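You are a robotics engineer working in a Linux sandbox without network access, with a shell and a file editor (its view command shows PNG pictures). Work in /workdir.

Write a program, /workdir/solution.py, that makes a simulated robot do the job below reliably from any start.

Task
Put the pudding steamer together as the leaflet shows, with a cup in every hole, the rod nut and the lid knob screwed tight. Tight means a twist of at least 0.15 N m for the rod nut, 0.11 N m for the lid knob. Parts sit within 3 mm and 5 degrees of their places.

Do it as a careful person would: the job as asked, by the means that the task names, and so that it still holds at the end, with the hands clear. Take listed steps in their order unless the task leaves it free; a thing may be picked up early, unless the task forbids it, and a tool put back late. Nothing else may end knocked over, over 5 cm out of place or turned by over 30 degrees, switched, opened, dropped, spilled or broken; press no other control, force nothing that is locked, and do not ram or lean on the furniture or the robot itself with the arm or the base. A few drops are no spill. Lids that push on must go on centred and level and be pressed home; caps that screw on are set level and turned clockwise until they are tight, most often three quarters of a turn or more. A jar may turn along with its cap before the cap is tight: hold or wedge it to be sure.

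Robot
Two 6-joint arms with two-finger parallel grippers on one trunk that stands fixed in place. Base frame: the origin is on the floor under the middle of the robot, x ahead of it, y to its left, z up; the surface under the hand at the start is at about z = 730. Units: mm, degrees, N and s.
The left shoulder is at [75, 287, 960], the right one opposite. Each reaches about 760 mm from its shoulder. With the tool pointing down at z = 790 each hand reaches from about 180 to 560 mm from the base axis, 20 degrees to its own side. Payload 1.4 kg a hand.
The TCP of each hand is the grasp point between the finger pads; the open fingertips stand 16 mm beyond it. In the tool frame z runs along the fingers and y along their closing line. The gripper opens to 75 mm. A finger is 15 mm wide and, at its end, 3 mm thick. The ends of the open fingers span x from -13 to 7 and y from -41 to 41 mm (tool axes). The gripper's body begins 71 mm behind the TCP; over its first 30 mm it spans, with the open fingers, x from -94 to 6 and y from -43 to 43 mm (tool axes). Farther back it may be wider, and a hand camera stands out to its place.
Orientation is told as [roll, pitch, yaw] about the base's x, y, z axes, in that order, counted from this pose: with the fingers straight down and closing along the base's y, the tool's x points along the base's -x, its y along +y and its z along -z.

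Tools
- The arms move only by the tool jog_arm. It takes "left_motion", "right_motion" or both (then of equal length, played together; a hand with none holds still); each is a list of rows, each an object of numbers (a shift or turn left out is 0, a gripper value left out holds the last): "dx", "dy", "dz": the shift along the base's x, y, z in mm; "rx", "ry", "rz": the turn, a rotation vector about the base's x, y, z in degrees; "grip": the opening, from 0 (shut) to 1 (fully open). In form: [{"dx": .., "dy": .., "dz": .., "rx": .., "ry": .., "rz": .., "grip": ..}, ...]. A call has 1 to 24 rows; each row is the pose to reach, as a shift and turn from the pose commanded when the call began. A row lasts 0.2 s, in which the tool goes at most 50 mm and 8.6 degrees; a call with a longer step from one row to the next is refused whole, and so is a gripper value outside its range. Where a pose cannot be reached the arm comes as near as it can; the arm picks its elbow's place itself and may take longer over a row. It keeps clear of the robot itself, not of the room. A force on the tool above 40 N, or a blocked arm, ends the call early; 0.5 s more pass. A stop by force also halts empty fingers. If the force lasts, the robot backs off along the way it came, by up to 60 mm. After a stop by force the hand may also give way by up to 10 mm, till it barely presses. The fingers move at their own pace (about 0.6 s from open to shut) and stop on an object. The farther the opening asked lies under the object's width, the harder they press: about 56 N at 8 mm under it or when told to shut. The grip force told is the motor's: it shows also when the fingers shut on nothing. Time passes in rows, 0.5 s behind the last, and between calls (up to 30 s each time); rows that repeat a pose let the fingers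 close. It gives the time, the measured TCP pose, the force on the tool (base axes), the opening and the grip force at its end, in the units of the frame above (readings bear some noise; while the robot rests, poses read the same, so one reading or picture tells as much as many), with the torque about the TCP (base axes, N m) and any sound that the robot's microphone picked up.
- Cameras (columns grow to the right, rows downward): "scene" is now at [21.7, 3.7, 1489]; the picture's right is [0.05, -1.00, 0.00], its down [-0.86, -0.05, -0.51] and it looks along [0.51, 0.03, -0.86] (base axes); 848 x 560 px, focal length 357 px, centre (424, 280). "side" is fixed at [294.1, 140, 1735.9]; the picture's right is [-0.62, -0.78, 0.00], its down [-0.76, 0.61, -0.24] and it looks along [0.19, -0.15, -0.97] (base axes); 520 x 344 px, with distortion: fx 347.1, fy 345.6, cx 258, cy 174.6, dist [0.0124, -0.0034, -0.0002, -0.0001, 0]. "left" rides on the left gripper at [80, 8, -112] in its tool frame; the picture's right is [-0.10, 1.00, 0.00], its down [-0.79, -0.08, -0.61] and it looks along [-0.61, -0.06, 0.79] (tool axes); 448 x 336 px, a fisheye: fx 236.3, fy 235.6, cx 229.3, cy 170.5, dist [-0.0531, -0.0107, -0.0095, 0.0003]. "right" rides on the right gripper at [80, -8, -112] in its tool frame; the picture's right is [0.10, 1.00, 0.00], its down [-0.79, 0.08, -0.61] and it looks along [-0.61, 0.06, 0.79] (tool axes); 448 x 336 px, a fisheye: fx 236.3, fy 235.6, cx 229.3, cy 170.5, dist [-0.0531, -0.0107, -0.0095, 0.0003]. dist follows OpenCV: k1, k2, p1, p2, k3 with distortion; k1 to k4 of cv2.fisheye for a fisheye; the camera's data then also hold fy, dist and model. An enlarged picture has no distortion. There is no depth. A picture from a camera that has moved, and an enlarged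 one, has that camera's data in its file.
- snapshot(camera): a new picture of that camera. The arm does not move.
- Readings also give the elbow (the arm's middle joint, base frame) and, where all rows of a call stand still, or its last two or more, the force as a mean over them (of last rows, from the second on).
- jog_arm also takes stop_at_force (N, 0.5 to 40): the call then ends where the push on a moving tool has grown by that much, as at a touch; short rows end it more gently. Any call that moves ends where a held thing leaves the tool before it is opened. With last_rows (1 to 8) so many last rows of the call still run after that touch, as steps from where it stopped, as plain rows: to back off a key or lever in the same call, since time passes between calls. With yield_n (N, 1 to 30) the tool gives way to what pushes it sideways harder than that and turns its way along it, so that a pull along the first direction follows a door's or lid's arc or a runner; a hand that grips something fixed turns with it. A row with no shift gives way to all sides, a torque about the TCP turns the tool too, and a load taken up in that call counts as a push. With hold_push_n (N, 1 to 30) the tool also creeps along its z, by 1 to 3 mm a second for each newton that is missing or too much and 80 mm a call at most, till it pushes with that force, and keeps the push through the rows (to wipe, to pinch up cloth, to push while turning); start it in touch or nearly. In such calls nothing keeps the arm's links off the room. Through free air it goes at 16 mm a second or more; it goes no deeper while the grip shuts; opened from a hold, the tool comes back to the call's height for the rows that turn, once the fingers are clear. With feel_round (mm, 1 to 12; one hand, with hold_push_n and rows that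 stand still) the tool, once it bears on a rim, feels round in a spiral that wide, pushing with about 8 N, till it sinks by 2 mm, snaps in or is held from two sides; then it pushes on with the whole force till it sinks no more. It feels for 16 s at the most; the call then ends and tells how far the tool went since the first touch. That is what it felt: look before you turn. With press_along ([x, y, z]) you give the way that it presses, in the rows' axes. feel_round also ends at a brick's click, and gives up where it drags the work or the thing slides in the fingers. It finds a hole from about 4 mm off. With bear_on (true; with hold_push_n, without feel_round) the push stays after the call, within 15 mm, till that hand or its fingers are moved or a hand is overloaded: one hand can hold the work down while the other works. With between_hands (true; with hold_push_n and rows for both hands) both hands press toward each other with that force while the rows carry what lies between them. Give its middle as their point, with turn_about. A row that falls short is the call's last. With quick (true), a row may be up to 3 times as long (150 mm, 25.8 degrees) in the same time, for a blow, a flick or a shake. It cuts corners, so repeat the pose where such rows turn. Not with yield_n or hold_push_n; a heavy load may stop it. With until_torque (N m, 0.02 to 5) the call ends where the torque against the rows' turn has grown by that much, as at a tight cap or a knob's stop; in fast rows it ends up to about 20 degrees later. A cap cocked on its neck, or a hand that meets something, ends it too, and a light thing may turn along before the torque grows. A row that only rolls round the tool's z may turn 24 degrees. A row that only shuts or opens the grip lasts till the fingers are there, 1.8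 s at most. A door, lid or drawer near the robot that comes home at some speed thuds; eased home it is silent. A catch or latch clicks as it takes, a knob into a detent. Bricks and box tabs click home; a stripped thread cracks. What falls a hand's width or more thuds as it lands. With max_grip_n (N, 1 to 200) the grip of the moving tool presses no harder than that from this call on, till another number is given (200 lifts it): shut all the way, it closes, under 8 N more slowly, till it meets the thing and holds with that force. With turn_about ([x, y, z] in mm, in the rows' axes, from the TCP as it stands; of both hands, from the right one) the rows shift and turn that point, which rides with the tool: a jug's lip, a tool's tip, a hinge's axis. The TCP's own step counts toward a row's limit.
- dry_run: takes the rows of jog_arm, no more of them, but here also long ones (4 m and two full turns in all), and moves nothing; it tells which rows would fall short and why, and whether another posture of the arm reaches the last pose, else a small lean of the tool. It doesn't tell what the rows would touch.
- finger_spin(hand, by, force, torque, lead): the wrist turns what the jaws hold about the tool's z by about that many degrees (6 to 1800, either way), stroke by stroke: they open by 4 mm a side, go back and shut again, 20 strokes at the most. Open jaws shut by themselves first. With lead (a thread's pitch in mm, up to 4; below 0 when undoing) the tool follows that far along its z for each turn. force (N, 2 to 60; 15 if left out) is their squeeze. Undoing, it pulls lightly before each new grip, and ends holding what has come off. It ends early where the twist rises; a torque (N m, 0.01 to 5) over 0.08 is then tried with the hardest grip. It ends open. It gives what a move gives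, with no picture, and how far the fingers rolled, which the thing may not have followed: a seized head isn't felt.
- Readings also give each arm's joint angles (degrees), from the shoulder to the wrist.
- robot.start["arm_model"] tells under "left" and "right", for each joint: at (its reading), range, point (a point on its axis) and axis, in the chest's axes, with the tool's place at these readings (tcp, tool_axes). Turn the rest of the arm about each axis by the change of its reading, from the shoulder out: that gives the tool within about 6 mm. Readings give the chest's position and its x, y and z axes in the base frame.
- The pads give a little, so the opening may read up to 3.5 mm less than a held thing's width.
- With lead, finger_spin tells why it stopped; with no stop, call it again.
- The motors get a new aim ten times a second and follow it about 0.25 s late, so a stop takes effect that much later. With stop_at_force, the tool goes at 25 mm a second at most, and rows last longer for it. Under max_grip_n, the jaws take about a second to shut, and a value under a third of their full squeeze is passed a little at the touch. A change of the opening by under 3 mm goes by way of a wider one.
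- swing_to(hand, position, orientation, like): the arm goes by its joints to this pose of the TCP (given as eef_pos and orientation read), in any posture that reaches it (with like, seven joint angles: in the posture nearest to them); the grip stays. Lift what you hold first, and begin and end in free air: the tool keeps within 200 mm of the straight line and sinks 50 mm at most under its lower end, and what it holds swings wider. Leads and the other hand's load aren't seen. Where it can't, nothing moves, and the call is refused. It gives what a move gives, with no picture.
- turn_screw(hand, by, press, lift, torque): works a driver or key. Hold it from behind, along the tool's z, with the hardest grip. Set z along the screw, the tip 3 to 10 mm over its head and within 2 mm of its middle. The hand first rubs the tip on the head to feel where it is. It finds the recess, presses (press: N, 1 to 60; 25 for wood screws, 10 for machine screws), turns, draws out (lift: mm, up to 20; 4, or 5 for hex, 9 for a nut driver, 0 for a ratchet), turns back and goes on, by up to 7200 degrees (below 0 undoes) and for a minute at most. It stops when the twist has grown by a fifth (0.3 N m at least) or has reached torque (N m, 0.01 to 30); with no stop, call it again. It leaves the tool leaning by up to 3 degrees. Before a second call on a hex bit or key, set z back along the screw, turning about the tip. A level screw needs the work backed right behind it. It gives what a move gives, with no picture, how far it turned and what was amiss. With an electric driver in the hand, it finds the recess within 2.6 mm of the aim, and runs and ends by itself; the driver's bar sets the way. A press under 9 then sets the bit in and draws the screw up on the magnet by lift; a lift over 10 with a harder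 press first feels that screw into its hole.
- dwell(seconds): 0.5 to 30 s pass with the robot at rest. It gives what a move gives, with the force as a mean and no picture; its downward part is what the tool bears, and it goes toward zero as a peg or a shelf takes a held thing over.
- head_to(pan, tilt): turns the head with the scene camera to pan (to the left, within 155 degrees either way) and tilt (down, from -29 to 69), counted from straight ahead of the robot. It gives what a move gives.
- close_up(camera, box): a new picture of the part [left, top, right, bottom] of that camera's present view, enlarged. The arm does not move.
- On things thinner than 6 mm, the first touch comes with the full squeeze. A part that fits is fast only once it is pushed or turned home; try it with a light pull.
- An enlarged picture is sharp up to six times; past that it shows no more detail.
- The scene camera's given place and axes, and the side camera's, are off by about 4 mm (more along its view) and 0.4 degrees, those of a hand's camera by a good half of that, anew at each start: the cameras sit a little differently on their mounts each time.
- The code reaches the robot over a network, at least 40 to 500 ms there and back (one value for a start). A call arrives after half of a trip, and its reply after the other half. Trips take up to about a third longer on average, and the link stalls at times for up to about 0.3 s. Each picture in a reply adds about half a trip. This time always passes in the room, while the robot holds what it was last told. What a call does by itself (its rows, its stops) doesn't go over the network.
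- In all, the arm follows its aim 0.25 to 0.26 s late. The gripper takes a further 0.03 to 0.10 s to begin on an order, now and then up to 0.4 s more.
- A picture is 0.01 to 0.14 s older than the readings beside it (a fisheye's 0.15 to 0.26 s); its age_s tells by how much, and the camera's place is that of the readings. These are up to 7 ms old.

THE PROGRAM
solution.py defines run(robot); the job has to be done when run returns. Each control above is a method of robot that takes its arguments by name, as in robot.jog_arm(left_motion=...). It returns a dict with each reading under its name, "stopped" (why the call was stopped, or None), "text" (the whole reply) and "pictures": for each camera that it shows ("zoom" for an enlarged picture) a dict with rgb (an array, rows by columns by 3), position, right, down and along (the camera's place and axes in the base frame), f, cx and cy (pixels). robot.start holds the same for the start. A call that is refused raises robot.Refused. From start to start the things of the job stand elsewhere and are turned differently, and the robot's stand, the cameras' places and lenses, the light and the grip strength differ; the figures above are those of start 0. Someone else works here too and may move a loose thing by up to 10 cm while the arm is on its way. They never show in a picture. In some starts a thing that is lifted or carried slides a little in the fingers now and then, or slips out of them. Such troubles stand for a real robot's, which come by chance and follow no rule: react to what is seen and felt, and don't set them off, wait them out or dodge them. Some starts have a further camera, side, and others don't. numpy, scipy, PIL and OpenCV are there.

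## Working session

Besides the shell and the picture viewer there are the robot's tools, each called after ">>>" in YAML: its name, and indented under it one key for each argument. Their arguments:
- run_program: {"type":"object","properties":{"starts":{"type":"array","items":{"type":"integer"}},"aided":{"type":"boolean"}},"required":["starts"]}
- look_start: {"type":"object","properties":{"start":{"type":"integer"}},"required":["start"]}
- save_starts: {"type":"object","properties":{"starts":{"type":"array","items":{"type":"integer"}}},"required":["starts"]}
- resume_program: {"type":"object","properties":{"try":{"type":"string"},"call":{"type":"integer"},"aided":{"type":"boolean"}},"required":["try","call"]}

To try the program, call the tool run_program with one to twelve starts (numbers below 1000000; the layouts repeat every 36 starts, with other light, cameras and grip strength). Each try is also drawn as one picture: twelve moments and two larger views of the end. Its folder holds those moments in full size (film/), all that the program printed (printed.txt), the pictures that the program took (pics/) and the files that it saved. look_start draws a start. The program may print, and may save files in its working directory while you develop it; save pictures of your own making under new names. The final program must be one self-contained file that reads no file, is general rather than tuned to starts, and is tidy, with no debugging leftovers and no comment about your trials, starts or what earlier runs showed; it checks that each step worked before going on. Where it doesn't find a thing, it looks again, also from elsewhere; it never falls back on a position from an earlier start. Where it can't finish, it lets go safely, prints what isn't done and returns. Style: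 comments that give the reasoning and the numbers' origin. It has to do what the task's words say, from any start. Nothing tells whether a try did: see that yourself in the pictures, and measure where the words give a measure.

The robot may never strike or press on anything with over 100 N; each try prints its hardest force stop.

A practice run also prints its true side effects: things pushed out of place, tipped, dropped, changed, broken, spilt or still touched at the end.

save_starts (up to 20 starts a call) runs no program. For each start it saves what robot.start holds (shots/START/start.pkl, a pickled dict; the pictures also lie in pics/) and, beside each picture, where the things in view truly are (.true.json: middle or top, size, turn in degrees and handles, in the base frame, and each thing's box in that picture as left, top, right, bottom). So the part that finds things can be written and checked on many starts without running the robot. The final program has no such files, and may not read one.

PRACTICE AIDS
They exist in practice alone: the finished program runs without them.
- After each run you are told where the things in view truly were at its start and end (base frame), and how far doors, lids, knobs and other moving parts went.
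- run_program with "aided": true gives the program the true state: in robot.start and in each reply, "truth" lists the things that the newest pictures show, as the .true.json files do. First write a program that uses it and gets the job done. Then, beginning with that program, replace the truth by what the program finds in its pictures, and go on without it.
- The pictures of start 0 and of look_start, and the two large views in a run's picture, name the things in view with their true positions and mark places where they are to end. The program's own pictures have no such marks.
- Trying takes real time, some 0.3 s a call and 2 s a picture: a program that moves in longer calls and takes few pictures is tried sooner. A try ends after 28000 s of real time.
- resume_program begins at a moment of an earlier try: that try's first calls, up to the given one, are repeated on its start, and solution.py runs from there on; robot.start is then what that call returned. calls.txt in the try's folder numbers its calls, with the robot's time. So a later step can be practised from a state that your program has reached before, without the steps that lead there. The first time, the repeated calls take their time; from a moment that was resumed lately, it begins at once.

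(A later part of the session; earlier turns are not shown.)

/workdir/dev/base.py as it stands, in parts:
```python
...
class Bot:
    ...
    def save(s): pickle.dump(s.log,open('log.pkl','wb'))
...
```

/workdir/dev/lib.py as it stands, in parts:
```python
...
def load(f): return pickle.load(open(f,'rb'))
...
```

```bash
cd /workdir; cat src/s4_arm.py; awk '$1>=596 && $1<=700' runs/034_start17/log.txt | cut -c1-210
```

```text
# ======================================================================================
# The arms. Their readings are off by up to 10 mm and 6 degrees, so each arm learns its own
# errors from its camera, and all poses below are true ones unless they are called "read".
# ======================================================================================

# Joint ranges and link lengths are those of robot.start["arm_model"]; its third joint never moves.
JOINT_RANGE = np.array([[-148, 173], [-88, 118], [2, 175], [-88, 88], [2, 178], [-118, 118]], float)
UPPER_ARM, FOREARM, WRIST, HAND = 264.0, np.array([245.0, 0, 60]), 74.0, np.array([44.0, 0, 166.35])
FULL_OPENING = 75.0
FRICTION_LAG = np.array([0.12, 0.33, 0.25, 0.3, 0.28, 0.2])  # by how much each joint trails its command, as measured
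STIFFNESS = np.array([1.4, 1.4, 1.4, 0.2, 0.2, 0.2])  # N m a degree, from the torque readings against that lag

# What an arm's errors are made of, each with its usual size and its spread. The load is the hand's own
# weight: it bends the joints, and lays the two last ones against one side of their play.
ERROR_GROUPS = dict(zero=([0, 0, 1, 0, 0, 0], [1.5, 1.5, 1.8, 2.2, 1.5, 2.2]), bend=([0, -0.2, 0.7, 1, 3], [0.3, 0.5, 1, 1, 3]),
                    play=([0, 0], [0.2, 0.2]), frame=([2, 0, 0, 0, -0.8, 0], [7, 7, 4, 0.4, 0.4, 0.5]),
                    tool=([0] * 6, [1.2, 1.2, 1.2, 0.3, 0.3, 0.3]), local=([0] * 6, [0.9, 0.9, 0.7, 0.2, 0.2, 0.2]))
USUAL_ERRORS, ERROR_SPREAD = (np.concatenate(column).astype(float) for column in zip(*ERROR_GROUPS.values()))
LOCAL = slice(-6, None)  # what no joint error explains holds only near the posture in which it was seen


class Link:
    """The robot, with its newest readings."""

    def __init__(self, robot):
        self.robot, self.readings = robot, robot.start

    def call(self, control, **arguments):
        try:
            reply = getattr(self.robot, control)(**arguments)
        except self.robot.Refused as refusal:
            raise Trouble(f"{control} was refused: {refusal}") from None
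        if "left_eef_pos" in reply:
            self.readings = reply
        return reply

    def snapshot(self, camera):
        return self.call("snapshot", camera=camera)["pictures"][camera]

    def close_up(self, camera, box):
        return self.call("close_up", camera=camera, box=[int(edge) for edge in box])["pictures"]["zoom"]


class Arm:
    def __init__(self, link, name):
        self.link, self.name, self.side = link, name, 1 if name == "left" else -1
        self.shoulder = np.array(link.readings["chest position"]) + [60, 300 * self.side, 0]
        self.aim = self.read()  # the pose last commanded, from which a call's rows are counted
        self.target, self.way = self.joints(), np.zeros(6)  # the posture it was meant to give; how each joint last turned
        self.errors, self.doubt = USUAL_ERRORS.copy(), np.diag(ERROR_SPREAD ** 2)
        self.seen_at = self.joints()
        self.mount = inverse(self.aim) @ Picture(link.readings["pictures"][name]).pose  # the camera, in the tool's axes
        self.held = None  # the part in the fingers, with its pose in the tool's axes
        self.calibrated = False

    # ---- readings ----

    def reading(self, what):
        return self.link.readings[f"{self.name}_{what}"]

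    def read(self):
        roll, pitch, yaw = self.reading("orientation")
        return pose(rz(yaw) @ ry(pitch) @ rx(roll) @ DOWN, self.reading("eef_pos"))

    def joints(self):
        joints = self.inverse_kinematics(self.read())
        return np.delete(self.reading("joint angles"), 2) if joints is None else joints

    def opening(self):
        return self.reading("width")

    def pose(self):
        return self.true_pose(self.joints())

    # ---- kinematics ----

    def chain(self, joints):
        """The tool's pose, and for joints 2 to 6 a point on the axis and the axis."""
        swivel = rz(-self.side * joints[0])
        forward = swivel @ ry(joints[1:4].sum() - 180)
        second = self.shoulder + 20 * swivel[:, 0]
        elbow = second + swivel @ ry(joints[1]) @ (UPPER_ARM * UP)
        fourth = elbow + swivel @ ry(joints[1] + joints[2] - 90) @ FOREARM
        wrist = fourth - WRIST * forward[:, 2]
        axes = forward @ rx(self.side * (joints[4] - 90)) @ rz(self.side * joints[5]) @ DOWN
        return (pose(axes, wrist + axes @ HAND), np.array([second, elbow, fourth, wrist, wrist]),
                np.array([swivel[:, 1]] * 3 + [self.side * forward[:, 0], -self.side * axes[:, 2]]))

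    def inverse_kinematics(self, read):
        wrist = read[:3, 3] - read[:3, :3] @ HAND - self.shoulder
        swivel = heading(wrist)
        rest = rz(-swivel) @ read[:3, :3] @ DOWN
        pitch = np.arctan2(rest[0, 2], rest[2, 2])
        out, up = length(wrist[:2]) - 20 + WRIST * np.sin(pitch), wrist[2] + WRIST * np.cos(pitch)
        forearm = length(FOREARM)
        cosine = (out ** 2 + up ** 2 - UPPER_ARM ** 2 - forearm ** 2) / (2 * UPPER_ARM * forearm)
        if abs(cosine) >= 1:
            return None
        bend = np.arccos(cosine)
        second = np.degrees(np.arctan2(out, up) - np.arctan2(forearm * np.sin(bend), UPPER_ARM + forearm * cosine))
        third = np.degrees(bend + np.arctan2(FOREARM[2], FOREARM[0]))
        return np.array([-self.side * swivel, second, third, np.degrees(pitch) + 180 - second - third,
                         90 - self.side * np.degrees(np.arcsin(rest[1, 2])), self.side * heading(rest[1, 1::-1])])

    def true_pose(self, joints, errors=None):
        if errors is None:
            errors = self.errors.copy()
            errors[LOCAL] *= self.nearness(joints)
        zero, bend, play, frame, tool, local = np.split(errors, [6, 11, 13, 19, 25])
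        read, points, axes = self.chain(joints)
        # The weights (N) of upper arm, forearm, wrist and hand are rough: only the course of the load matters.
        weights, places = np.array([10, 9, 4.5, 10]), np.r_[(points[:3] + points[1:4]) / 2, [carry(read, [-39, 0, -96])]]
        levers = places[None] - points[:, None]
        borne = weights * (np.arange(4) >= np.array([0, 1, 2, 3, 3])[:, None])
        load = (borne * (levers[..., 0] * axes[:, None, 1] - levers[..., 1] * axes[:, None, 0])).sum(1) / 1000
        bent = joints + zero + np.r_[0, bend * load] + np.r_[0, 0, 0, 0, play * np.tanh(load[3:] / [0.05, 0.01])]
        result = self.chain(bent)[0] @ pose(turn(tool[3:]), tool[:3])
        return nudged(nudged(result, frame, np.array([450, 0, TABLE + 100])), local)

    def nearness(self, joints):
        return np.exp(-(length(joints - self.seen_at) / 35) ** 2)

    def joints_for(self, goal, margin=0.0):
        """The joint readings that put the tool truly at the goal; None if it is out of reach."""
        read = goal
        for _ in range(1 if margin else 3):  # one pass is near enough for telling what is in reach
            joints = self.inverse_kinematics(read)
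            if joints is None:
                return None
            read = goal @ inverse(self.true_pose(joints)) @ read
        joints = self.inverse_kinematics(read)
        if joints is None or (abs(joints - JOINT_RANGE.mean(1)) > np.ptp(JOINT_RANGE, axis=1) / 2 - margin).any():
            return None
        # The elbow is straight at 14 degrees; near there the hand can hardly be steered.
        return joints if joints[2] > 20 + 3 * margin else None

    def reaches(self, *goals, margin=4.0):
        return all(self.joints_for(goal, margin) is not None for goal in goals)

    # ---- learning the errors ----

    def expect(self):
        """The tool's pose now, its covariance, and how it depends on the errors."""
        joints = self.joints()
        fade = np.ones(len(self.errors))
        fade[LOCAL] = 0.9 * self.nearness(joints)
        self.errors = self.errors * fade
        self.doubt = self.doubt * np.outer(fade, fade) + np.diag((1 - fade ** 2) * ERROR_SPREAD ** 2)
        self.seen_at = joints
        now = self.true_pose(joints, self.errors)
        slopes = np.array([step_between(now, self.true_pose(joints, self.errors + 0.05 * change)) / 0.05
                           for change in np.eye(len(self.errors))]).T
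        return now, slopes @ self.doubt @ slopes.T, slopes

    def learn(self, slopes, before, step, after):
        """Take in that the tool was seen a step from where it was expected, and its covariance shrank."""
        gain = self.doubt @ slopes.T @ np.linalg.inv(before)
        self.errors = self.errors + gain @ step
        self.doubt = self.doubt - gain @ (before - after) @ gain.T

    # ---- moving ----

    def give(self, joints):
        """The degrees by which each joint gives way when the tool presses down with 1 N."""
        tool, points, axes = self.chain(joints)
        return np.r_[0, -np.cross(axes, tool[:3, 3] - points)[:, 2]] / 1000 / STIFFNESS

    def send(self, aims, grip=None, **options):
        """Command these read poses, one a row, or more rows where a step is longer than a row may be."""
        poses = []
        for start, end in zip([self.aim] + aims, aims):
            step = step_between(start, end)
            count = 1 + int(max(length(step[:3]) / 48, length(step[3:]) / 8.4))
            poses += [nudged(start, step * (k + 1) / count) for k in range(count)]
        for first in range(0, len(poses), 24):
            rows = [dict(zip(("dx", "dy", "dz", "rx", "ry", "rz"), step_between(self.aim, aim).tolist()))
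                    for aim in poses[first:first + 24]]
            if grip is not None:
                rows[min(1, len(rows) - 1)]["grip"] = float(np.clip(grip / FULL_OPENING, 0, 1))
            reply = self.link.call("jog_arm", **{f"{self.name}_motion": rows}, **options)
            self.aim = poses[first + len(rows) - 1]
            why = reply["stopped"] or reply.get(f"{self.name} hand out of reach, approached as far as the arm can")
            if why:
                self.aim, self.target, self.way = self.read(), self.joints(), np.zeros(6)
                raise Trouble(f"the {self.name} arm stopped: {why}")

    def follow(self, postures, pace=35.0, grip=None, press=0.0, **options):
        """Go by the joints through these postures, at up to pace mm and 7.5 degrees a row, pressing down with so many N.
        Each joint is commanded ahead by its friction lag."""
        aims = []
        for end in postures:
            step = step_between(self.chain(self.target)[0], self.chain(end)[0])
            count = 1 + int(max(length(step[:3]) / pace, length(step[3:]) / 7.5, abs(end - self.target).max() / 7.5))
            self.way = np.clip(self.way + (end - self.target) / FRICTION_LAG, -1, 1)
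            for joints in np.linspace(self.target, end, count + 1)[1:]:
                aims.append(self.chain(joints + self.way * FRICTION_LAG + press * self.give(joints))[0])
            self.target = end
        # The last pose goes twice, to be at rest for a picture; but to stand still under a hard push counts as being blocked.
        self.send(aims + aims[-1:] * int(press < 10), grip, **options)

    def postures(self, goals):
        postures = [self.joints_for(goal) for goal in goals]
        if any(joints is None for joints in postures):
            raise Trouble(f"the {self.name} arm cannot reach {np.round(goals[-1][:3, 3])}")
        return postures

    @staticmethod
    def straight(start, goal):
        step = step_between(start, goal)
        count = 1 + int(max(length(step[:3]) / 15, length(step[3:]) / 7))
        return [nudged(start, step * (k + 1) / count) for k in range(count)]

    def slide(self, goal, pace=15.0, **options):
        """Go to the goal along a straight line."""
        self.follow(self.postures(self.straight(self.true_pose(self.target), goal)), pace, **options)

    def miss(self):
        """The step from where the tool was sent to where it is."""
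        return step_between(self.chain(self.target)[0], self.read())

    def trim(self, share=1.0):
        """In free air, take the miss as a fault of the command: the weight of a load, or a call that was cut short."""
        self.aim = nudged(self.aim, share * self.miss())

    def sink(self, goal, pace):
        """Go down to the goal. Friction leaves the hand up to 8 mm short in some postures; a touch would show as a force."""
        self.slide(goal, pace)
        if self.miss()[2] > 2.5 and self.reading("force")[2] < 4:
            self.trim(0.9)
            self.slide(goal, pace)

    def land(self, goal, tolerance=1.5, tries=4, point=(0, 0, 0), rise=8.0):
        """Bring a point of the tool to rest at its goal in free air. Returns by how far it missed, sideways.
        Each try arrives from above, as the joints only get over their sticking with a run-up."""
        end, above = self.postures([goal, shifted(goal, rise * UP)])
        run_up = np.where(above - end < -0.1, -1, 1) * np.maximum(abs(above - end), 2.5 * FRICTION_LAG)
        for attempt in range(tries):
            self.follow([end + run_up, end + run_up, end + run_up / 2, end], 7.0)
            gap = carry(self.pose(), point) - carry(goal, point)
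            if length(gap) > (12 if attempt else 30):
                raise Trouble(f"the {self.name} hand is held up {length(gap):.0f} mm from its goal")
            if length(gap[:2]) < tolerance and abs(gap[2]) < 1 + tolerance:
                break
            self.trim(1.0 if length(gap) > 2.5 else 0.6)
        return length(gap[:2])

    def grip(self, opening, force=200.0):
        """Open or shut the fingers, in a row of their own, which lasts till they are there. Before that, the
        command gives up its lead and its push, or the jolt would let the joints creep on."""
        self.send([self.chain(self.target)[0]] * 3, opening, max_grip_n=force)
 596   slide= screw [486.9 -73.7 887.9] miss [0.3 0.2 -0.2 0.2 -0.3 0.1] F [0.1 -0.2 -0.4] Tz -0.01 w 37.40
 596 ===== seat 10 lid clock 1108 real 1303
 596 centre_tiers 1.20 [0.1 3.2 0.0 0.0 0.0 -35.4]
 597   travel= r10/0 [486.2 -72.6 881.7] miss [0.1 0.0 -2.7 -0.5 0.2 0.1]
 599   * 0599_132_locate cam [-0.3 -0.8 0.1 0.1 -0.0 -0.0] boar:54:0.98 lid:88:0.81 pan:94:0.83 foot:28:0.68 flat:166:0.85 cup:142:0.74 cup:106:0.72 cup:138:0.72 nut:130:0.85 pan[1.1 1.6 0.0 0.0 0.0 -0.8] foot[
 599   look_at= nut[488.2 -69.9 836.0]l0 e[-6.8 6.1 -0.0]t0 over seat [0.0 0.0 1.0]
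 600   land= approach miss [0.8 -0.1 -1.4 -0.6 -0.1 0.1] F [1.2 0.1 -0.5] Tz -0.01 w 40.40
 601   slide= sink [487.7 -70.2 848.1] miss [0.2 0.8 -1.9 -0.3 -0.2 0.1] F [3.9 1.6 -0.4] Tz 0.00 w 40.40
 603   * 0603_133_locate cam [-0.4 -0.3 -0.8 -0.0 0.1 -0.0] boar:53:0.98 lid:65:0.86 pan:81:0.83 foot:27:0.89 flat:120:0.79 cup:117:0.81 cup:75:0.81 cup:118:0.80 nut:136:0.85
 603   look_at= nut[488.6 -70.1 835.9]l0 e[-6.4 5.9 -0.1]t0 over seat [0.0 0.0 1.0]
 604   grip= 0 25 F [0.4 0.5 1.0] Tz -0.04 w 24.10
 606   * 0606_134_locate cam [0.1 -0.1 0.4 0.1 -0.0 0.1] boar:70:0.99 lid:106:0.93 pan:164:0.85 foot:46:0.98 flat:286:0.86 cup:218:0.78 cup:32:0.94 cup:224:0.79 nut:96:0.85
 606   see_stack= [0.1 2.5 0.0 0.0 0.0 -35.9] pan[488.2 -68.1 764.6]l0 e[-6.8 4.9 -0.4]t0; foot[488.1 -70.6 791.1]l0 e[-6.9 4.4 -0.9]t0
 607   slide= centre_tiers [489.1 -70.0 853.5] miss [-1.0 0.1 -5.5 -0.3 0.4 0.1] F [-1.4 -0.5 -2.5] Tz 0.03 w 24.10
 614   land= centre_tiers miss [0.5 0.5 -0.5 0.2 0.2 0.0] F [3.3 1.2 -1.5] Tz -0.04 w 23.90
 615   slide= centre_tiers [489.3 -68.2 847.5] miss [0.7 0.8 0.9 0.2 0.0 0.1] F [2.9 1.4 0.1] Tz -0.01 w 23.90
 616   grip= 35.90 F [1.7 -0.1 -0.2] Tz 0.02 w 35.80
 617   slide= leave_stack [490.6 -66.8 886.5] miss [2.7 1.3 11.9 0.8 -1.2 0.0] F [0.5 0.8 -1.0] Tz -0.01 w 35.80
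 619   * 0619_135_locate cam [-0.4 0.0 -0.6 0.1 -0.1 -0.1] boar:61:0.98 lid:142:0.87 pan:185:0.94 foot:46:0.87 flat:312:0.89 cup:234:0.78 cup:180:0.70 cup:242:0.69 nut:124:0.89 pan[0.8 0.5 0.0 0.0 0.0 0.2] foot
 619   see_stack= [0.8 -1.1 0.0 0.0 0.0 0.9] pan[489.1 -67.6 764.6]l0 e[-5.9 6.4 -0.4]t0; foot[488.2 -66.4 791.1]l0 e[-5.8 5.6 0.1]t0
 620   travel= r10/0 [487.7 -66.7 881.8] miss [1.3 2.1 3.7 1.2 0.1 0.0]
 622   * 0622_136_locate cam [0.2 -0.8 -0.1 0.1 0.0 -0.1] boar:52:0.98 lid:94:0.85 pan:84:0.87 foot:28:0.82 flat:178:0.92 cup:144:0.76 cup:94:0.74 cup:148:0.76 nut:124:0.88 pan[-1.0 -0.0 0.0 0.0 0.0 -0.2] foot[
 622   look_at= nut[487.3 -66.0 835.7]l0 e[-6.7 6.0 -0.3]t0 over seat [0.0 0.0 0.7]
 624   land= approach miss [-0.5 -0.9 -1.0 -0.2 0.1 -0.1] F [0.1 0.2 -0.3] Tz -0.01 w 40.70
 625   slide= sink [486.8 -66.3 847.9] miss [-0.5 -1.1 -3.5 -0.1 -0.1 -0.1] F [1.5 -0.4 -0.8] Tz -0.02 w 40.70
 627   * 0627_137_locate cam [-0.4 -0.2 -0.1 0.1 -0.1 0.1] boar:52:1.00 lid:66:0.86 pan:72:0.86 foot:27:0.89 cup:26:0.50 flat:155:0.85 cup:125:0.74 cup:55:0.76 cup:114:0.76 nut:136:0.83 foot[-0.0 -1.4 0.0 0.0 0
 627   look_at= nut[487.2 -67.4 835.8]l0 e[-6.8 4.6 -0.2]t0 over seat [0.0 0.0 0.8]
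 628   slide= approach [486.7 -67.7 869.7] miss [0.6 0.7 2.1 0.2 -0.5 0.2] F [-0.7 -0.5 0.0] Tz -0.02 w 40.70
 629   land= approach miss [0.4 0.7 -0.1 0.2 -0.4 -0.0] F [0.7 0.0 -0.2] Tz -0.01 w 40.70
 630   slide= sink [486.7 -67.7 848.0] miss [0.1 0.7 1.6 0.2 -0.4 -0.0] F [1.3 0.3 -0.5] Tz -0.04 w 40.70
 632   * 0632_138_locate cam [0.0 -0.1 0.0 -0.0 0.0 0.1] boar:51:1.00 lid:73:0.86 pan:73:0.90 foot:27:0.93 cup:16:0.69 flat:152:0.81 cup:128:0.80 cup:54:0.69 cup:116:0.78 nut:136:0.85
 632   look_at= nut[487.4 -67.3 835.8]l0 e[-6.6 4.7 -0.2]t0 over seat [0.0 0.0 0.9]
 633   grip= 0 25 F [1.4 0.8 1.7] Tz 0.00 w 24.10
 635   * 0635_139_locate cam [0.2 0.0 0.3 -0.0 0.1 0.0] boar:67:1.00 lid:147:0.93 pan:146:0.90 foot:50:0.94 cup:32:0.50 flat:248:0.86 cup:240:0.75 cup:78:0.64 cup:194:0.73 nut:98:0.86
 635   see_stack= [1.1 -1.5 0.0 0.0 0.0 -0.2] pan[488.3 -68.2 764.6]l0 e[-6.7 5.8 -0.4]t0; foot[487.2 -66.7 791.1]l0 e[-6.8 5.3 0.1]t0
 636   slide= centre_tiers [487.8 -66.6 857.8] miss [-1.8 -0.7 -4.3 -0.2 0.6 0.0] F [-0.7 0.0 -2.7] Tz 0.04 w 24.10
 643   land= centre_tiers miss [0.7 -0.3 2.8 -0.2 -0.3 0.1] F [0.8 0.8 1.2] Tz -0.03 w 23.80
 644   slide= centre_tiers [489.5 -68.9 851.8] miss [0.4 -0.3 5.4 -0.1 -0.4 0.2] F [-1.2 0.2 -1.4] Tz -0.02 w 23.80
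 645   grip= 35.80 F [-0.9 -1.3 -0.3] Tz -0.05 w 35.60
 646   slide= leave_stack [490.1 -68.8 892.6] miss [3.7 3.1 11.2 1.1 -1.5 0.3] F [-0.3 -0.9 -0.8] Tz 0.00 w 35.60
 648   * 0648_140_locate cam [1.8 -0.7 -1.0 0.2 0.3 0.1] boar:69:0.99 lid:176:0.80 pan:172:0.80 foot:40:0.88 cup:10:1.00 flat:314:0.39 cup:250:0.71 cup:174:0.43 cup:220:0.58 nut:124:0.74 pan[0.9 0.3 0.0 0.0 0.0
 648   see_stack= [-3.8 -0.4 0.0 0.0 0.0 2.2] pan[489.2 -67.9 764.6]l0 e[-5.8 6.1 -0.4]t0; foot[493.1 -67.5 791.1]l0 e[-5.9 6.5 -4.9]t5
 649   travel= r10/0 [492.5 -67.8 881.7] miss [1.8 2.6 5.1 0.8 -0.6 0.0]
 651   * 0651_141_locate cam [1.1 -0.8 -0.3 0.2 0.1 0.1] boar:53:0.98 lid:93:0.77 pan:83:0.78 foot:24:0.79 flat:180:0.34 cup:143:0.71 cup:122:0.35 cup:151:0.60 nut:124:0.72 pan[0.3 -0.1 0.0 0.0 0.0 0.9]
 651   look_at= nut[493.7 -67.7 835.1]l0 e[-1.3 6.3 -4.9]t5 over seat [0.0 0.0 0.2]
 654   land= approach miss [-1.0 0.1 -1.8 -0.1 0.0 0.1] F [0.0 0.4 -0.1] Tz 0.03 w 40.60
 655   slide= sink [493.2 -68.0 847.3] miss [-1.6 -0.1 -1.3 0.1 0.0 -0.0] F [-3.0 -2.4 -1.4] Tz 0.03 w 40.60
 657   * 0657_142_locate cam [1.2 -0.6 -0.0 0.2 0.1 0.2] boar:52:0.96 lid:71:0.83 pan:77:0.82 foot:23:0.91 cup:11:0.73 flat:169:0.40 cup:128:0.64 cup:59:0.32 cup:115:0.69 nut:136:0.77
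 657   look_at= nut[494.1 -68.2 835.4]l0 e[-0.9 5.8 -4.6]t5 over seat [0.0 0.0 0.5]
 658   grip= 0 25 F [-1.2 -0.1 0.6] Tz -0.01 w 24.10
 660   * 0660_143_locate cam [1.1 -0.7 -0.1 0.1 0.1 0.1] boar:67:0.94 lid:125:0.91 pan:149:0.83 foot:40:0.93 cup:26:0.77 flat:252:0.48 cup:242:0.73 cup:104:0.52 cup:188:0.60 nut:98:0.82
 660   see_stack= [-4.2 -0.2 0.0 0.0 0.0 2.5] pan[490.4 -68.3 764.6]l0 e[-4.6 5.7 -0.4]t0; foot[494.5 -68.1 791.1]l0 e[-4.5 5.9 -4.9]t5
 661   slide= centre_tiers [494.1 -66.9 855.2] miss [-2.9 -1.2 -5.4 -0.3 0.9 0.0] F [-0.6 0.2 -3.2] Tz 0.01 w 23.50
 667   land= centre_tiers miss [-0.2 0.0 0.0 0.1 0.1 0.1] F [-0.3 0.9 -0.9] Tz -0.06 w 23.30
 668   slide= centre_tiers [487.8 -68.1 849.2] miss [-0.2 0.0 2.8 0.1 0.1 0.1] F [0.3 -1.0 -1.3] Tz -0.01 w 23.30
 669   grip= 35.30 F [0.5 0.2 -0.6] Tz 0.03 w 35.00
 670   slide= leave_stack [487.3 -68.0 887.4] miss [1.4 1.6 8.6 0.5 -0.7 -0.0] F [-0.9 0.2 -0.7] Tz -0.03 w 35.00
 672   * 0672_144_locate cam [-0.5 -0.0 -0.0 -0.1 -0.3 -0.1] boar:68:0.99 lid:172:0.87 pan:169:0.84 foot:48:0.33 flat:322:0.28 cup:250:0.56 cup:152:0.27 cup:216:0.59 nut:124:0.81 pan[-3.0 -0.4 0.0 0.0 0.0 -1.0]
 672   see_stack= [-0.8 -0.7 0.0 0.0 0.0 -51.6] pan[487.4 -68.7 764.6]l0 e[-3.6 6.3 -0.4]t0; foot[488.2 -68.0 791.1]l0 e[0.2 7.0 -2.9]t6
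 673   travel= r10/0 [487.7 -68.3 881.3] miss [0.5 1.7 4.0 0.4 -0.4 0.1]
 675   * 0675_145_locate cam [-1.7 -0.1 -0.6 -0.0 -0.0 -0.0] boar:54:0.98 lid:86:0.79 pan:79:0.77 foot:26:0.46 cup:9:0.60 flat:202:0.40 cup:142:0.62 cup:82:0.34 cup:151:0.64 nut:128:0.77 foot[-0.3 -0.5 0.0 0.0 
 675   look_at= nut[488.0 -68.5 836.6]l0 e[-5.0 6.5 -1.4]t6 over seat [0.0 0.0 1.7]
 677   land= approach miss [-0.5 -0.5 -0.8 -0.4 0.0 -0.2] F [0.3 0.1 -0.4] Tz -0.03 w 40.00
 678   slide= sink [487.4 -68.8 848.8] miss [-0.3 0.2 1.6 -0.0 -0.1 0.1] F [0.3 0.8 0.2] Tz -0.02 w 40.00
 680   * 0680_146_locate cam [-0.2 -0.1 -0.4 0.1 -0.2 0.1] boar:52:1.00 lid:76:0.86 pan:77:0.83 foot:26:0.31 flat:189:0.32 cup:129:0.62 cup:58:0.21 cup:118:0.44 nut:136:0.76 foot[0.2 -1.7 0.0 0.0 0.0 -1.5] cup[
 680   look_at= nut[488.2 -70.2 836.3]l0 e[-4.8 4.8 -1.7]t6 over seat [0.0 0.0 1.3]
 681   grip= 0 25 F [0.6 0.7 0.6] Tz 0.01 w 24.10
 683   * 0683_147_locate cam [-0.9 -0.1 -0.3 -0.0 -0.3 -0.1] boar:69:1.00 lid:82:0.93 pan:154:0.81 foot:48:0.25 flat:274:0.32 cup:242:0.60 cup:76:0.33 cup:184:0.58 nut:92:0.71 pan[-1.3 1.1 0.0 0.0 0.0 0.0] foot
 683   see_stack= [-1.0 -1.2 0.0 0.0 0.0 -50.1] pan[485.0 -68.8 764.6]l0 e[-6.0 5.2 -0.4]t0; foot[486.1 -67.6 791.1]l0 e[-1.9 6.4 -2.9]t6
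 684   slide= centre_tiers [486.5 -68.7 856.5] miss [-0.5 0.4 -4.1 -0.0 0.1 0.1] F [0.1 0.1 -1.0] Tz 0.01 w 23.70
 691   land= centre_tiers miss [-0.4 1.0 -0.1 0.3 -0.1 0.0] F [1.4 -0.1 2.1] Tz -0.05 w 23.10
 692   slide= centre_tiers [481.7 -71.4 850.5] miss [0.0 -0.4 2.7 0.3 -0.1 -0.2] F [0.5 0.3 2.1] Tz 0.00 w 23.10
 693   grip= 35.10 F [-0.7 -0.4 0.2] Tz 0.01 w 34.80
 694   slide= leave_stack [482.5 -70.0 887.8] miss [2.6 2.8 4.5 0.7 -0.7 0.1] F [-0.9 -0.9 -0.8] Tz -0.03 w 34.80
 696   * 0696_148_locate cam [-1.0 0.3 -1.2 -0.3 -0.4 -0.1] boar:56:1.00 lid:152:0.82 pan:180:0.91 knob:82:0.62 foot:44:0.34 cup:22:0.50 flat:328:0.41 cup:250:0.52 cup:152:0.41 cup:216:0.67 nut:126:0.87 pan[-4.
 696   see_stack= [0.1 0.5 0.0 0.0 0.0 -3.5] pan[480.9 -71.2 764.6]l0 e[-4.1 5.8 -0.4]t0; foot[480.8 -71.7 791.1]l0 e[-2.2 4.3 -3.9]t5
 696 pick lid [590.3 107.4 790.0] lean 0.00 l35/0 cost 8.50
 697   travel= r-0/39 [270.0 -470.0 990.0] miss [2.4 4.4 3.2 0.8 -0.2 -0.1]
 698   travel= l35/0 [586.2 108.9 874.9] miss [2.5 -3.7 3.7 -0.1 -1.0 0.2]
 700   * 0700_149_locate cam [2.3 2.8 -0.9 -0.3 -0.7 -0.4] boar:62:1.00 lid:218:0.77 pan:44:0.70 foot:24:0.54 cup:43:0.51 flat:55:0.53 cup:40:0.55 cup:74:0.43 nut:9:0.40 lid[2.3 0.8 0.0 0.0 0.0 -0.0]
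 700   look_at= lid[592.6 108.3 790.0]l0 e[-2.4 6.3 -1.0]t0
```

```bash
cd /workdir; sed -n 95,244p src/s2_parts.py; cat dev/offs.py; cd dev; python3 offs.py 034_start17 | tail -30
```

```text
        near = np.linalg.norm(middle - share[:, None] * rays, axis=1) < np.hypot(self.radius, self.height / 2)
        result = np.zeros(len(points), bool)
        if not near.any():
            return result
        (x, y, z), (dx, dy, dz) = points[near].T[:, :, None], rays[near].T[:, :, None]
        (r0, z0), (r1, z1) = self.outline[:-1].T, self.outline[1:].T
        level = z0 == z1
        taper = (r1 - r0) / np.where(level, 1, z1 - z0)
        radius, growth = r0 + taper * (z - z0), taper * dz
        a, b, c = dx * dx + dy * dy - growth ** 2, x * dx + y * dy - radius * growth, x * x + y * y - radius ** 2
        with np.errstate(invalid="ignore", divide="ignore"):
            for sign in (-1, 1):
                t = np.where(level, (z0 - z) / dz, (-b + sign * np.sqrt(b * b - a * c)) / a)
                hit_x, hit_y, hit_z = x + t * dx, y + t * dy, z + t * dz
                reach = np.hypot(hit_x, hit_y)
                hit = (t > 0) & (t < 1) & np.where(level, (reach - r0) * (reach - r1) < 0, (hit_z - z0) * (hit_z - z1) < 0)
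                for hole_x, hole_y in self.holes:
                    hit &= np.hypot(hit_x - hole_x, hit_y - hole_y) > HOLE_RADIUS
                result[near] |= hit.any(1)
        return result


class Board(Shape):
    """The board that the parts are laid out on; its origin is in the middle of its top."""

    def hides(self, points, eye):
        crossing = points + (eye - points) * (points[:, 2:] / (points[:, 2:] - eye[2]))
        return (points[:, 2] < 0) & (abs(crossing[:, :2]) < BOARD_HALF).all(1)


HOLE_RADIUS = 21.8
HOLES = [41.0 * toward(angle)[:2] for angle in (0, 120, 240)]
STEAM_HOLES = [radius * toward(angle + side)[:2] for angle in (60, 180, 300)
               for radius, side in ((30, 0), (44, 0), (58, 0), (56, 14), (56, -14))]
DOME = [(75.9, 1), (74.2, 58.9), (71.1, 65.1), (64.3, 69.8), (55.6, 74.6), (42, 80.3), (22, 85.3), (3, 87.8)]


def plate_edges(height):
    return ([ring(69, height, "top", 1)] + [ring(HOLE_RADIUS, height, "hole", 1, centre=hole) for hole in HOLES]
            + [ring(2, height, "hole", 1, 0.2, hole) for hole in STEAM_HOLES])


def bore_edges(height):
    """The mouth of the tube or of the flat tier's hub: a bright face, a chamfer and the dark bore."""
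    return [ring(8, height, "top", 1), ring(5.6, height, "hole", 1, 0.15), ring(4.4, height - 1.3, "hole", 1, 0.15)]


SHAPES = {
    "board": Board([(0, 0)], [rectangle(-BOARD_HALF[0], BOARD_HALF[0], BOARD_HALF[1], 0, slack=1.0, spacing=15)],
                   posts=[(-110, y, 5, 12) for y in (-142, -202)]),
    "pan": Shape([(0, 0), (72, 0), (74, 32), (80, 34), (81, 45.3), (79, 45.3), (78, 34), (72, 34), (71, 2), (0, 2)],
                 [ring(81, 45.3, "top", 1, 0.3)] + [rectangle(*ends, 19.5, 29.5, slack=0.8) for ends in ((-103, -60), (60, 103))],
                 posts=[(x, y, 11, 30) for x in (-94, -80, 80, 94) for y in (-10, 10)]),
    "footed tier": Shape([(0, 23.7), (69, 23.7), (69, 25.7), (4, 25.7), (4, 92), (3, 93.4), (0, 93.4)],
                         plate_edges(25.7) + [ring(3, 93.4, "top", 1)], [((4, 28), (4, 91), 0, 0.1)], HOLES,
                         feet=[51 * toward(angle) for angle in (60, 180, 300)]),
    "flat tier": Shape([(4.4, 0), (69, 0), (69, 2.2), (8, 2.2), (8, 16), (5.6, 16), (4.4, 14.7), (4.4, 0)],
                       plate_edges(2.2) + bore_edges(16), [((8, 3), (8, 16), 0, 0.1)], HOLES),
    "cup": Shape([(0, 0), (16.6, 0), (21.2, 19.8), (24.7, 20), (24.7, 30), (25.5, 31.3), (23.9, 31.3), (23.9, 21), (20.4, 21),
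                  (15.6, 1), (0, 1)],
                 [ring(25.6, 31.3, "top", 1, 0.2), ring(20.4, 21, "hole", 0, 0.2), ring(15.4, 1, "top", 0, 0.3),
                  ring(24.7, 20, "foot", 0, 0.4), ring(16.6, 0, "foot", 0, 0.4)],
                 [((16.6, 0), (21.2, 19.8), 0, 0.4), ((24.7, 20), (24.7, 30), 0, 0.4)]),
    "tube": Shape([(4.4, 0), (8, 0), (8, 40), (5.6, 40), (4.4, 38.7), (4.4, 0)],
                  bore_edges(40) + [ring(8, 0, "foot")], [((8, 1), (8, 39), 0, 0.1)]),
    "nut": Shape([(4.1, 0), (9, 0), (9, 5), (12.4, 5), (12.4, 17), (11.5, 17.7), (4.1, 17.7), (4.1, 0)],
                 [ring(12.3, 17.2, "top", 1, 0.4), ring(4.1, 17.7, "hole", 1), ring(12.4, 5, "foot", 0, 0.4),
                  ring(9, 0, "foot", 0, 0.2)], [((12.5, 5), (12.5, 17), 0, 0.3), ((9, 0), (9, 5), 0, 0.2)]),
    # The lid's wall mirrors what is round it, so its edges there count for little.
    "lid": Shape(DOME + [(3, 96.8), (1.7, 98), (0, 98)], [ring(75.9, 1, "foot", 0, 2), ring(3, 87.8, "foot", 0, 0.2), ring(1.7, 98, "top")],
                 [(*DOME[:2], 0, 2), ((3, 88), (3, 96.8), 0, 0.1)], dome=DOME),
    "knob": Shape([(0, 0), (10.8, 0), (10.8, 12), (16, 14), (16, 24.2), (13.1, 27.2), (0, 27.2)],
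                  [ring(13.1, 27.2, "top"), ring(16, 24.2, "top"), ring(16, 14, "foot", 0, 0.3),
                   ring(10.8, 0, "foot", 0, 0.3)], [((16, 14), (16, 24), 0, 0.1), ((10.8, 0), (10.8, 12), 0, 0.2)]),
}


def resting(shape, axes, spot):
    """The pose in which a shape with these axes just touches the surface, its middle over the spot."""
    return pose(axes, spot - axes[:, 2] * [1, 1, 0] * shape.height / 2 - (shape.skin @ axes[2]).min() * UP)


class Gripper:
    """The gripper at one opening, in the tool's axes. A finger is a three-cornered plate: its edge on the
    camera's side is straight, its end 10 mm wide and 3 mm thick, and its far edge slants back at 45 degrees."""

    def __init__(self, opening):
        self.half = opening / 2

    @staticmethod
    def thickness(depth):
        return np.interp(depth, [-50, -10, 16], [24, 7.7, 2.9])

    def edges_from(self, frame, eye):
        """The fingers' outline as the hand's camera sees it; this is only used in the tool's axes."""
        rows = []
        for side in (-1, 1):
            tip, knee, root = ([5.5, side * (self.half + self.thickness(z)), z] for z in (16, -10, -30))
            across = np.array([0, side, 0])
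            rows += [line(tip, knee, -across, -1, 0.2, 1.5), line(knee, root, -across, -1, 0.3, 1.5),
                     line([5.5, side * self.half, 16], tip, -UP, -1, 0.1, 0.5),
                     line([-4.5, side * self.half, 16], [-40, side * self.half, -20], across, -1, 0.3)]
        return np.concatenate(rows)

    def hides(self, points, eye):
        """Whether a finger or the body, each grown by 1.5 mm, stands between each point and the eye."""
        blocks = [[((1, 0, 0), 7), ((0, 0, 1), 17.5), ((-1, 0, 1.1), 24), ((0, -side, 0), 1.5 - self.half),
                   ((0, side, 0.3), self.half + 9.2), ((0, 0, -1), 70)] for side in (-1, 1)]
        blocks.append([((1, 0, 0), 9), ((-1, 0, 0), 96), ((0, 1, 0), 65), ((0, -1, 0), 65), ((0, 0, 1), -56), ((0, 0, -1), 200)])
        result = np.zeros(len(points), bool)
        for block in blocks:
            normals, limits = (np.array(column, float) for column in zip(*block))
            rate = (eye - points) @ normals.T + 1e-9
            crossing = (limits - points @ normals.T) / rate
            result |= np.where(rate < 0, crossing, 0).max(1).clip(0) < np.where(rate > 0, crossing, 1).min(1).clip(None, 1)
        return result

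    def points(self):
        """Points on the fingers, the body and the camera, for keeping clear of things."""
        rim = [(5.5, z) for z in range(16, -57, -8)] + [(-4.5 - s, 16 - s) for s in range(0, 45, 5)] + [(-64, -38), (-80, -48)]
        fingers = [(x, side * (self.half + outer * self.thickness(z)), z) for x, z in rim for side in (-1, 1) for outer in (0, 1)]
        body = itertools.product((-94, -70, -45, -20, 6), (-50, -25, 0, 25, 50), (-58, -100))
        camera = itertools.product((65, 82, 99), (-22, 0, 22), (-100, -118, -136))
        return np.array(fingers + list(body) + list(camera), float)


KNOWN = np.array([0.4, 0.4, 0.2, 0.15, 0.15, 0.3])  # the doubt in the pose of a part at rest that has been seen well


class Body:
    """Anything with a pose; a part also has a name and a shape."""

    def __init__(self, frame, name=None, shape=None):
        self.pose, self.name, self.shape = frame, name, shape or SHAPES.get(name)
        self.doubt = KNOWN  # standard deviations of the pose: three shifts and three turns, in the base's axes

    def place(self, height=0.0):
        """The point on its axis at this height."""
        return carry(self.pose, height * UP)

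    def middle(self):
        return self.place(self.shape.height / 2)

    def skin(self):
        return carry(self.pose, self.shape.skin)

    def distance(self, points):
        return self.shape.distance(carry(inverse(self.pose), points)).min()


import sys,glob,pickle,os,numpy as np
for folder in sys.argv[1:]:
    last=None; out=[]
    for f in sorted(glob.glob(f'/workdir/runs/{folder}/*_locate.pkl')+glob.glob(f'/workdir/runs/{folder}/*_head_picture.pkl')):
        T={t['name']:t for t in pickle.load(open(f,'rb'))['truth'] or []}
        if 'steamer pan' in T and 'rod nut' in T and T['rod nut']['centre'][2]>830 and T['rod nut']['centre'][2]<838:
            p=T['steamer pan']; t=T.get('footed tier') or T['rod nut']; l=T.get('domed lid')
            s=f"pan{p['centre'][:2]}y{p['yaw']} off{(np.array(t['centre'])-p['centre'])[:2]}"+(' L' if l and abs(l['centre'][2]-825)<3 else '')
            if s!=last: out.append(os.path.basename(f)[:4]+' '+s); last=s
    print(folder,*out,sep='\n  ')
034_start17
  0523 pan[496.0, -70.0]y92.0 off[ 0. -3.]
  0533 pan[496.0, -70.0]y92.0 off[-1. -4.]
  0543 pan[496.0, -71.0]y92.0 off[ 0. -3.]
  0553 pan[495.0, -71.0]y92.0 off[ 0. -3.]
  0563 pan[495.0, -72.0]y91.0 off[ 0. -3.]
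  0573 pan[495.0, -72.0]y91.0 off[-1. -3.]
  0583 pan[495.0, -73.0]y90.0 off[ 1. -3.]
  0595 pan[495.0, -73.0]y90.0 off[ 0. -3.]
  0606 pan[495.0, -73.0]y90.0 off[ 0. -2.]
  0619 pan[495.0, -74.0]y90.0 off[-1.  2.]
  0790 pan[485.0, -78.0]y83.0 off[-3.  0.] L
  0840 pan[485.0, -79.0]y83.0 off[-3.  0.] L
  0850 pan[485.0, -79.0]y82.0 off[-3.  0.] L
  0873 pan[484.0, -79.0]y82.0 off[-3.  0.] L
  0893 pan[483.0, -81.0]y79.0 off[-3.  0.] L
```

```bash
cd /workdir; cat dev/aid.py; ls runs/034_start17 | grep -E '^06(3|4)' 
```

```text
# development wrappers: logs, pictures of fits, states for resuming. Nothing here changes what the program does.
from lib import *
import lib, functools, traceback
def fmt(w):
    if isinstance(w,np.ndarray): return '['+' '.join('%.1f'%x for x in w.ravel())+']'
    if isinstance(w,(float,np.floating)): return '%.2f'%w
    return str(w)
LOG=open('log.txt','w'); N=[0]; CALLS=[0]; STATE={'truth':None,'clock':0,'depth':0,'t0':time.time()}
def log(*words): LOG.write(f'{CALLS[0]:4d} '+'  '*STATE['depth']+' '.join(map(fmt,words))+'\n'); LOG.flush()
def caller(n=2):
    f=sys._getframe(n)
    while f.f_code.co_filename.endswith('aid.py') or f.f_code.co_name.startswith('<'): f=f.f_back
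    return f.f_code.co_name
def note(what,fit):
    N[0]+=1; name=f'{CALLS[0]:04d}_{N[0]:03d}_{what}'
    moved=[f'{p.name[:4]}{fmt(step_between(p.pose,fit.pose_of(p,minor=False)))}' for p in fit.parts if p.name and np.abs(step_between(p.pose,fit.pose_of(p,minor=False))).max()>.8][:3]
    log('*',name,*(['cam',step_between(fit.camera.pose,fit.pose_of(fit.camera))] if what!='inspect_held' else []),*[f'{(p.name or "g")[:4]}:{fit.count(p)}:{fit.support(p):.2f}' for p in fit.parts if fit.count(p)>8],*moved)
    ims=[]
    for k,v in enumerate(fit.views):
        p=v['picture']; keep=p.rgb; p.rgb=np.uint8(np.clip(keep,0,255)); ims.append(overlay(fit,k,(448 if len(fit.views)>1 or p.height<500 else p.height)/p.height,r=.9)); p.rgb=keep
    if ims: Image.fromarray(np.hstack(ims)).save(name+'.jpg',quality=85)
    al=[fit.camera]+fit.parts+fit.screens
    pickle.dump(dict(what=what,pics=[dict(p.raw,rgb=np.uint8(np.clip(p.raw['rgb'],0,255))) for p in fit.pictures],major=fit.major,cam=fit.camera.pose,camfit=fit.pose_of(fit.camera),parts=[(p.name,p.pose,fit.pose_of(p),p.doubt) for p in fit.parts],screens=[(p.name,p.pose,getattr(p.shape,'half',0)) for p in fit.screens],
        freedoms=[([al.index(b) for b in f.bodies if b in al],f.basis,f.pivot) for f in fit.freedoms],truth=STATE.get('truth')),open(name+'.pkl','wb'))
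_refine=Fit.refine
def refine(self,*a,**k):
    r=_refine(self,*a,**k); who=caller()
    if who not in ('adjust','find_turn','find_board','tried'): note(who,self)
    return r
Fit.refine=refine
_pi=Picture.__init__
def pi(self,d): _pi(self,d); self.raw=d
Picture.__init__=pi
_call=Link.call
def call(self,control,**k):
    try: r=_call(self,control,**k)
    except Trouble as e: log('!! refused',e); raise
    CALLS[0]+=1; STATE['clock']=r.get('clock',STATE['clock'])
    if r.get('truth'): STATE['truth']=r['truth']
    odd=[l for l in r.get('text','').split('\n') if any(w in l.lower() for w in ('sound','hear','left the','slip','out of reach','microph'))]
    if r.get('stopped') or odd: log('!!',control,r.get('stopped'),odd)
    return r
Link.call=call
def true_of(part):
    c=[t for t in STATE['truth'] or [] if NAMES.get(t['name'])==part.name]
    return min(c,key=lambda t:length(part.middle()-t['centre'])) if c else None
def versus(S,parts):
    out=[]
    for p in parts:
        t=true_of(p); out.append(f'{p.name[:4]}{fmt(p.middle())}l{lean_of(p.pose):.0f}'+(f' e{fmt(p.middle()-t["centre"])}t{t["tilt"]:.0f}' if t else ''))
    return '; '.join(out)
def desc(arm,tool): return f"{arm.name[0]}{np.degrees(np.arcsin(np.clip(tool[2,0],-1,1)))*-1:.0f}/{wrap(heading(tool[:3,1])-90-heading(tool[:3,3]-arm.shoulder)):.0f}"
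def trace(cls,name,before=None,after=None,static=False):
    f=getattr(cls,name)
    def g(*a,**k):
        if before: log(name,*before(*a,**k)); STATE['depth']+=1
        try: r=f(*a,**k)
        except Trouble as e:
            if not getattr(e,'told',0): log('!! TROUBLE in',name,e); e.told=1
            raise
        finally: STATE['depth']-=bool(before)
        if after: log(name+'=',*after(r,*a,**k))
        return r
    setattr(cls,name,staticmethod(g) if static else g)
def feel(arm): return ('F',np.array(arm.reading('force')),'Tz',arm.reading('torque')[2],'w',arm.opening())
trace(Arm,'land',None,lambda r,arm,goal,*a,**k:(caller(3),'miss',step_between(goal,arm.pose()),*feel(arm)))
trace(Arm,'slide',None,lambda r,arm,goal,*a,**k:(caller(3),goal[:3,3],'miss',step_between(goal,arm.pose()),*feel(arm)))
trace(Arm,'grip',None,lambda r,arm,*a,**k:(*a,*feel(arm)))
trace(Hands,'travel',None,lambda r,H,arm,goal,*a,**k:(desc(arm,goal),goal[:3,3],'miss',step_between(goal,arm.pose())))
trace(Hands,'pick',lambda H,p,m:(p.name,p.middle(),'lean',lean_of(p.pose),desc(m.arm,p.pose@inverse(m.hold)),'cost',m.cost))
trace(Hands,'put',lambda H,arm,seat:(seat.name,seat.place()),lambda r,H,arm,seat:(versus(H.scene,[H.scene.one('pan'),seat.part]),))
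trace(Hands,'set_down',lambda H,m:(desc(m.arm,m.goal@inverse(m.hold)),m.goal[:3,3],lean_of(m.goal)))
trace(Hands,'pass_gate',lambda arm,aim,look,*a:a,lambda r,*a:(r,),static=True)
trace(Hands,'screw',lambda H,seat:(seat.name,))
trace(Hands,'tighten',lambda arm,tool,*a:a,lambda r,*a:r,static=True)
trace(Hands,'pull_pan',lambda H,pull:(pull,))
trace(Hands,'centre_tiers',lambda H,t:(t,H.tiers_off()))
trace(Hands,'see_stack',None,lambda r,H,*a:(H.tiers_off(),versus(H.scene,H.scene.stack()[:2])))
trace(Hands,'look_at',None,lambda r,H,arm,p,*a:(versus(H.scene,[p]),*[f'over seat {fmt(p.place()-s.place())}' for s in H.scene.seats if s.part is p]))
trace(Hands,'calibrate',lambda H,arm:(arm.name,))
trace(Hands,'put_aside',lambda H,arm:(arm.name,))
trace(Hands,'go_to_view',None,None)
trace(Scene,'survey',lambda S,h:(),lambda r,S,h:(versus(S,S.parts),'MISSING',S.missing(h)))
trace(Scene,'search_stack',lambda S,p,n,**k:(n,k))
_follow=Arm.follow
def follow(self,*a,**k):
    r=_follow(self,*a,**k)
    if caller() in ('tighten','screw','put'): log('follow',caller(),'press',k.get('press',0),'miss',self.miss(),*feel(self))
    return r
Arm.follow=follow
class Pk(pickle.Pickler):
    def persistent_id(s,o):
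        if isinstance(o,Link): return 'link'
        if isinstance(o,Shape): return 'shape:'+next(n for n,x in SHAPES.items() if x is o)
class Up(pickle.Unpickler):
    def persistent_load(s,i): return s.link if i=='link' else SHAPES[i[6:]]
def checkpoint(job,what):
    log(f'===== {what} clock {STATE["clock"]:.0f} real {time.time()-STATE["t0"]:.0f}'); Pk(open(f'state_{CALLS[0]}.pkl','wb')).dump(job)
_step=Job.step
def step(self,seat): checkpoint(self,f'seat {self.scene.seats.index(seat)} {seat.name}'); return _step(self,seat)
Job.step=step
_stock=Job.take_stock
def take_stock(self,*a,**k): checkpoint(self,'take_stock'); return _stock(self,*a,**k)
Job.take_stock=take_stock
def restore(folder,call,robot=None,link=None):
    u=Up(open(f'/workdir/runs/{folder}/state_{call}.pkl','rb')); u.link=link or Link(robot); CALLS[0]=call; job=u.load()
    job.hands.planner.__dict__.setdefault('failures',[]); job.hands.planner.__dict__.setdefault('attempt',None); job.scene.__dict__.setdefault('clutter',KDTree(np.zeros((0,2)))); return job
def dev_run(robot,resume=None,sure=True):
    try:
        if resume:
            job=restore(*resume,robot)
            job.sure=sure
        else: job=Job(robot)
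        job.run()
    except Exception: log(traceback.format_exc()); raise
    finally: log(f'===== end clock {STATE["clock"]:.0f} real {time.time()-STATE["t0"]:.0f}')
def test_round():
    """once: forget the small parts and find them again from the hands"""
    f=Hands.look_round
    def g(self):
        Hands.look_round=f; keep=list(self.scene.parts)
        gone=[p for p in keep if p.name in ('nut','knob','tube')]+sorted([p for p in keep if p.name=='cup'],key=lambda p:-p.place()[0]-500*(lean_of(p.pose)>10))[:2]
        self.scene.parts=[p for p in keep if p not in gone]; t=time.time(); log('ROUND gone',versus(self.scene,gone))
        f(self); log('ROUND found',versus(self.scene,[p for p in self.scene.parts if p not in keep]),'missing',self.scene.missing(),time.time()-t)
        self.scene.parts=keep
    Hands.look_round=g
    _s=Survey.search
    def search(self,wanted,*a):
        r=_s(self,wanted,*a)
        if self.screens:
            log('  round:',versus(self.scene,r)); pickle.dump((self.picture.raw,self.camera.pose,self.screens[0].pose,self.scene.board.pose,[(p.name,p.pose) for p in self.known if p not in r],wanted),open(f'round_{CALLS[0]}.pkl','wb'))
        return r
    Survey.search=search
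0632_138_locate.jpg
0632_138_locate.pkl
0635_139_locate.jpg
0635_139_locate.pkl
0648_140_locate.jpg
0648_140_locate.pkl
```

```bash
cd /workdir/runs/034_start17; rm -f /tmp/m.png; python3 -c "
from PIL import Image
ims=[Image.open(f) for f in ['0619_135_locate.jpg','0635_139_locate.jpg','0648_140_locate.jpg']]
W=max(i.width for i in ims);H=sum(i.height for i in ims)
m=Image.new('RGB',(W,H));y=0
for i in ims: m.paste(i,(0,y)); y+=i.height
m.save('/tmp/m.png')
import pickle
for f in ['0606_134','0619_135','0635_139','0648_140','0672_144']:
    T=pickle.load(open(f+'_locate.pkl','rb'))['truth']
    print(f,[(t['name'],t['centre'],t['yaw'],t['tilt']) for t in T if t['name'] in ('steamer pan','footed tier','flat tier','rod nut')])
"; sed -n '/^63[0-9]\|^64[0-9]/p' calls.txt | cut -c1-250 | head -30
```

```text
0606_134 [('steamer pan', [495.0, -73.0, 765.0], 90.0, 0), ('footed tier', [495.0, -75.0, 792.0], -173.0, 0), ('flat tier', [495.0, -75.0, 818.0], -173.0, 0), ('rod nut', [495.0, -75.0, 836.0], 5.0, 0)]
0619_135 [('steamer pan', [495.0, -74.0, 765.0], 90.0, 0), ('footed tier', [494.0, -72.0, 791.0], 151.0, 0), ('flat tier', [494.0, -72.0, 818.0], 150.0, 0), ('rod nut', [494.0, -72.0, 836.0], -32.0, 0)]
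0635_139 [('steamer pan', [495.0, -74.0, 765.0], 90.0, 0), ('footed tier', [494.0, -72.0, 791.0], 150.0, 0), ('flat tier', [494.0, -71.0, 818.0], 150.0, 0), ('rod nut', [494.0, -72.0, 836.0], -32.0, 0)]
0648_140 [('steamer pan', [495.0, -74.0, 765.0], 90.0, 0), ('footed tier', [499.0, -74.0, 796.0], 147.0, 5), ('flat tier', [496.0, -73.0, 823.0], 147.0, 5), ('rod nut', [495.0, -74.0, 840.0], -35.0, 5)]
0672_144 [('steamer pan', [491.0, -75.0, 765.0], 89.0, 0), ('footed tier', [488.0, -75.0, 794.0], 141.0, 6), ('flat tier', [491.0, -74.0, 821.0], 141.0, 6), ('rod nut', [493.0, -75.0, 838.0], -41.0, 6)]
630 1160.5 s jog_arm
631 1160.8 s snapshot
632 1161.3 s close_up
633 1164.1 s jog_arm
634 1164.4 s snapshot
635 1164.8 s close_up
636 1166.8 s jog_arm
637 1169.4 s jog_arm
638 1171.4 s jog_arm
639 1173.4 s jog_arm
640 1175.5 s jog_arm
641 1178.0 s jog_arm
642 1180.0 s jog_arm
643 1182.0 s jog_arm
644 1183.3 s jog_arm
645 1184.9 s jog_arm
646 1187.1 s jog_arm
647 1187.4 s snapshot
648 1187.8 s close_up
649 1191.3 s jog_arm
```

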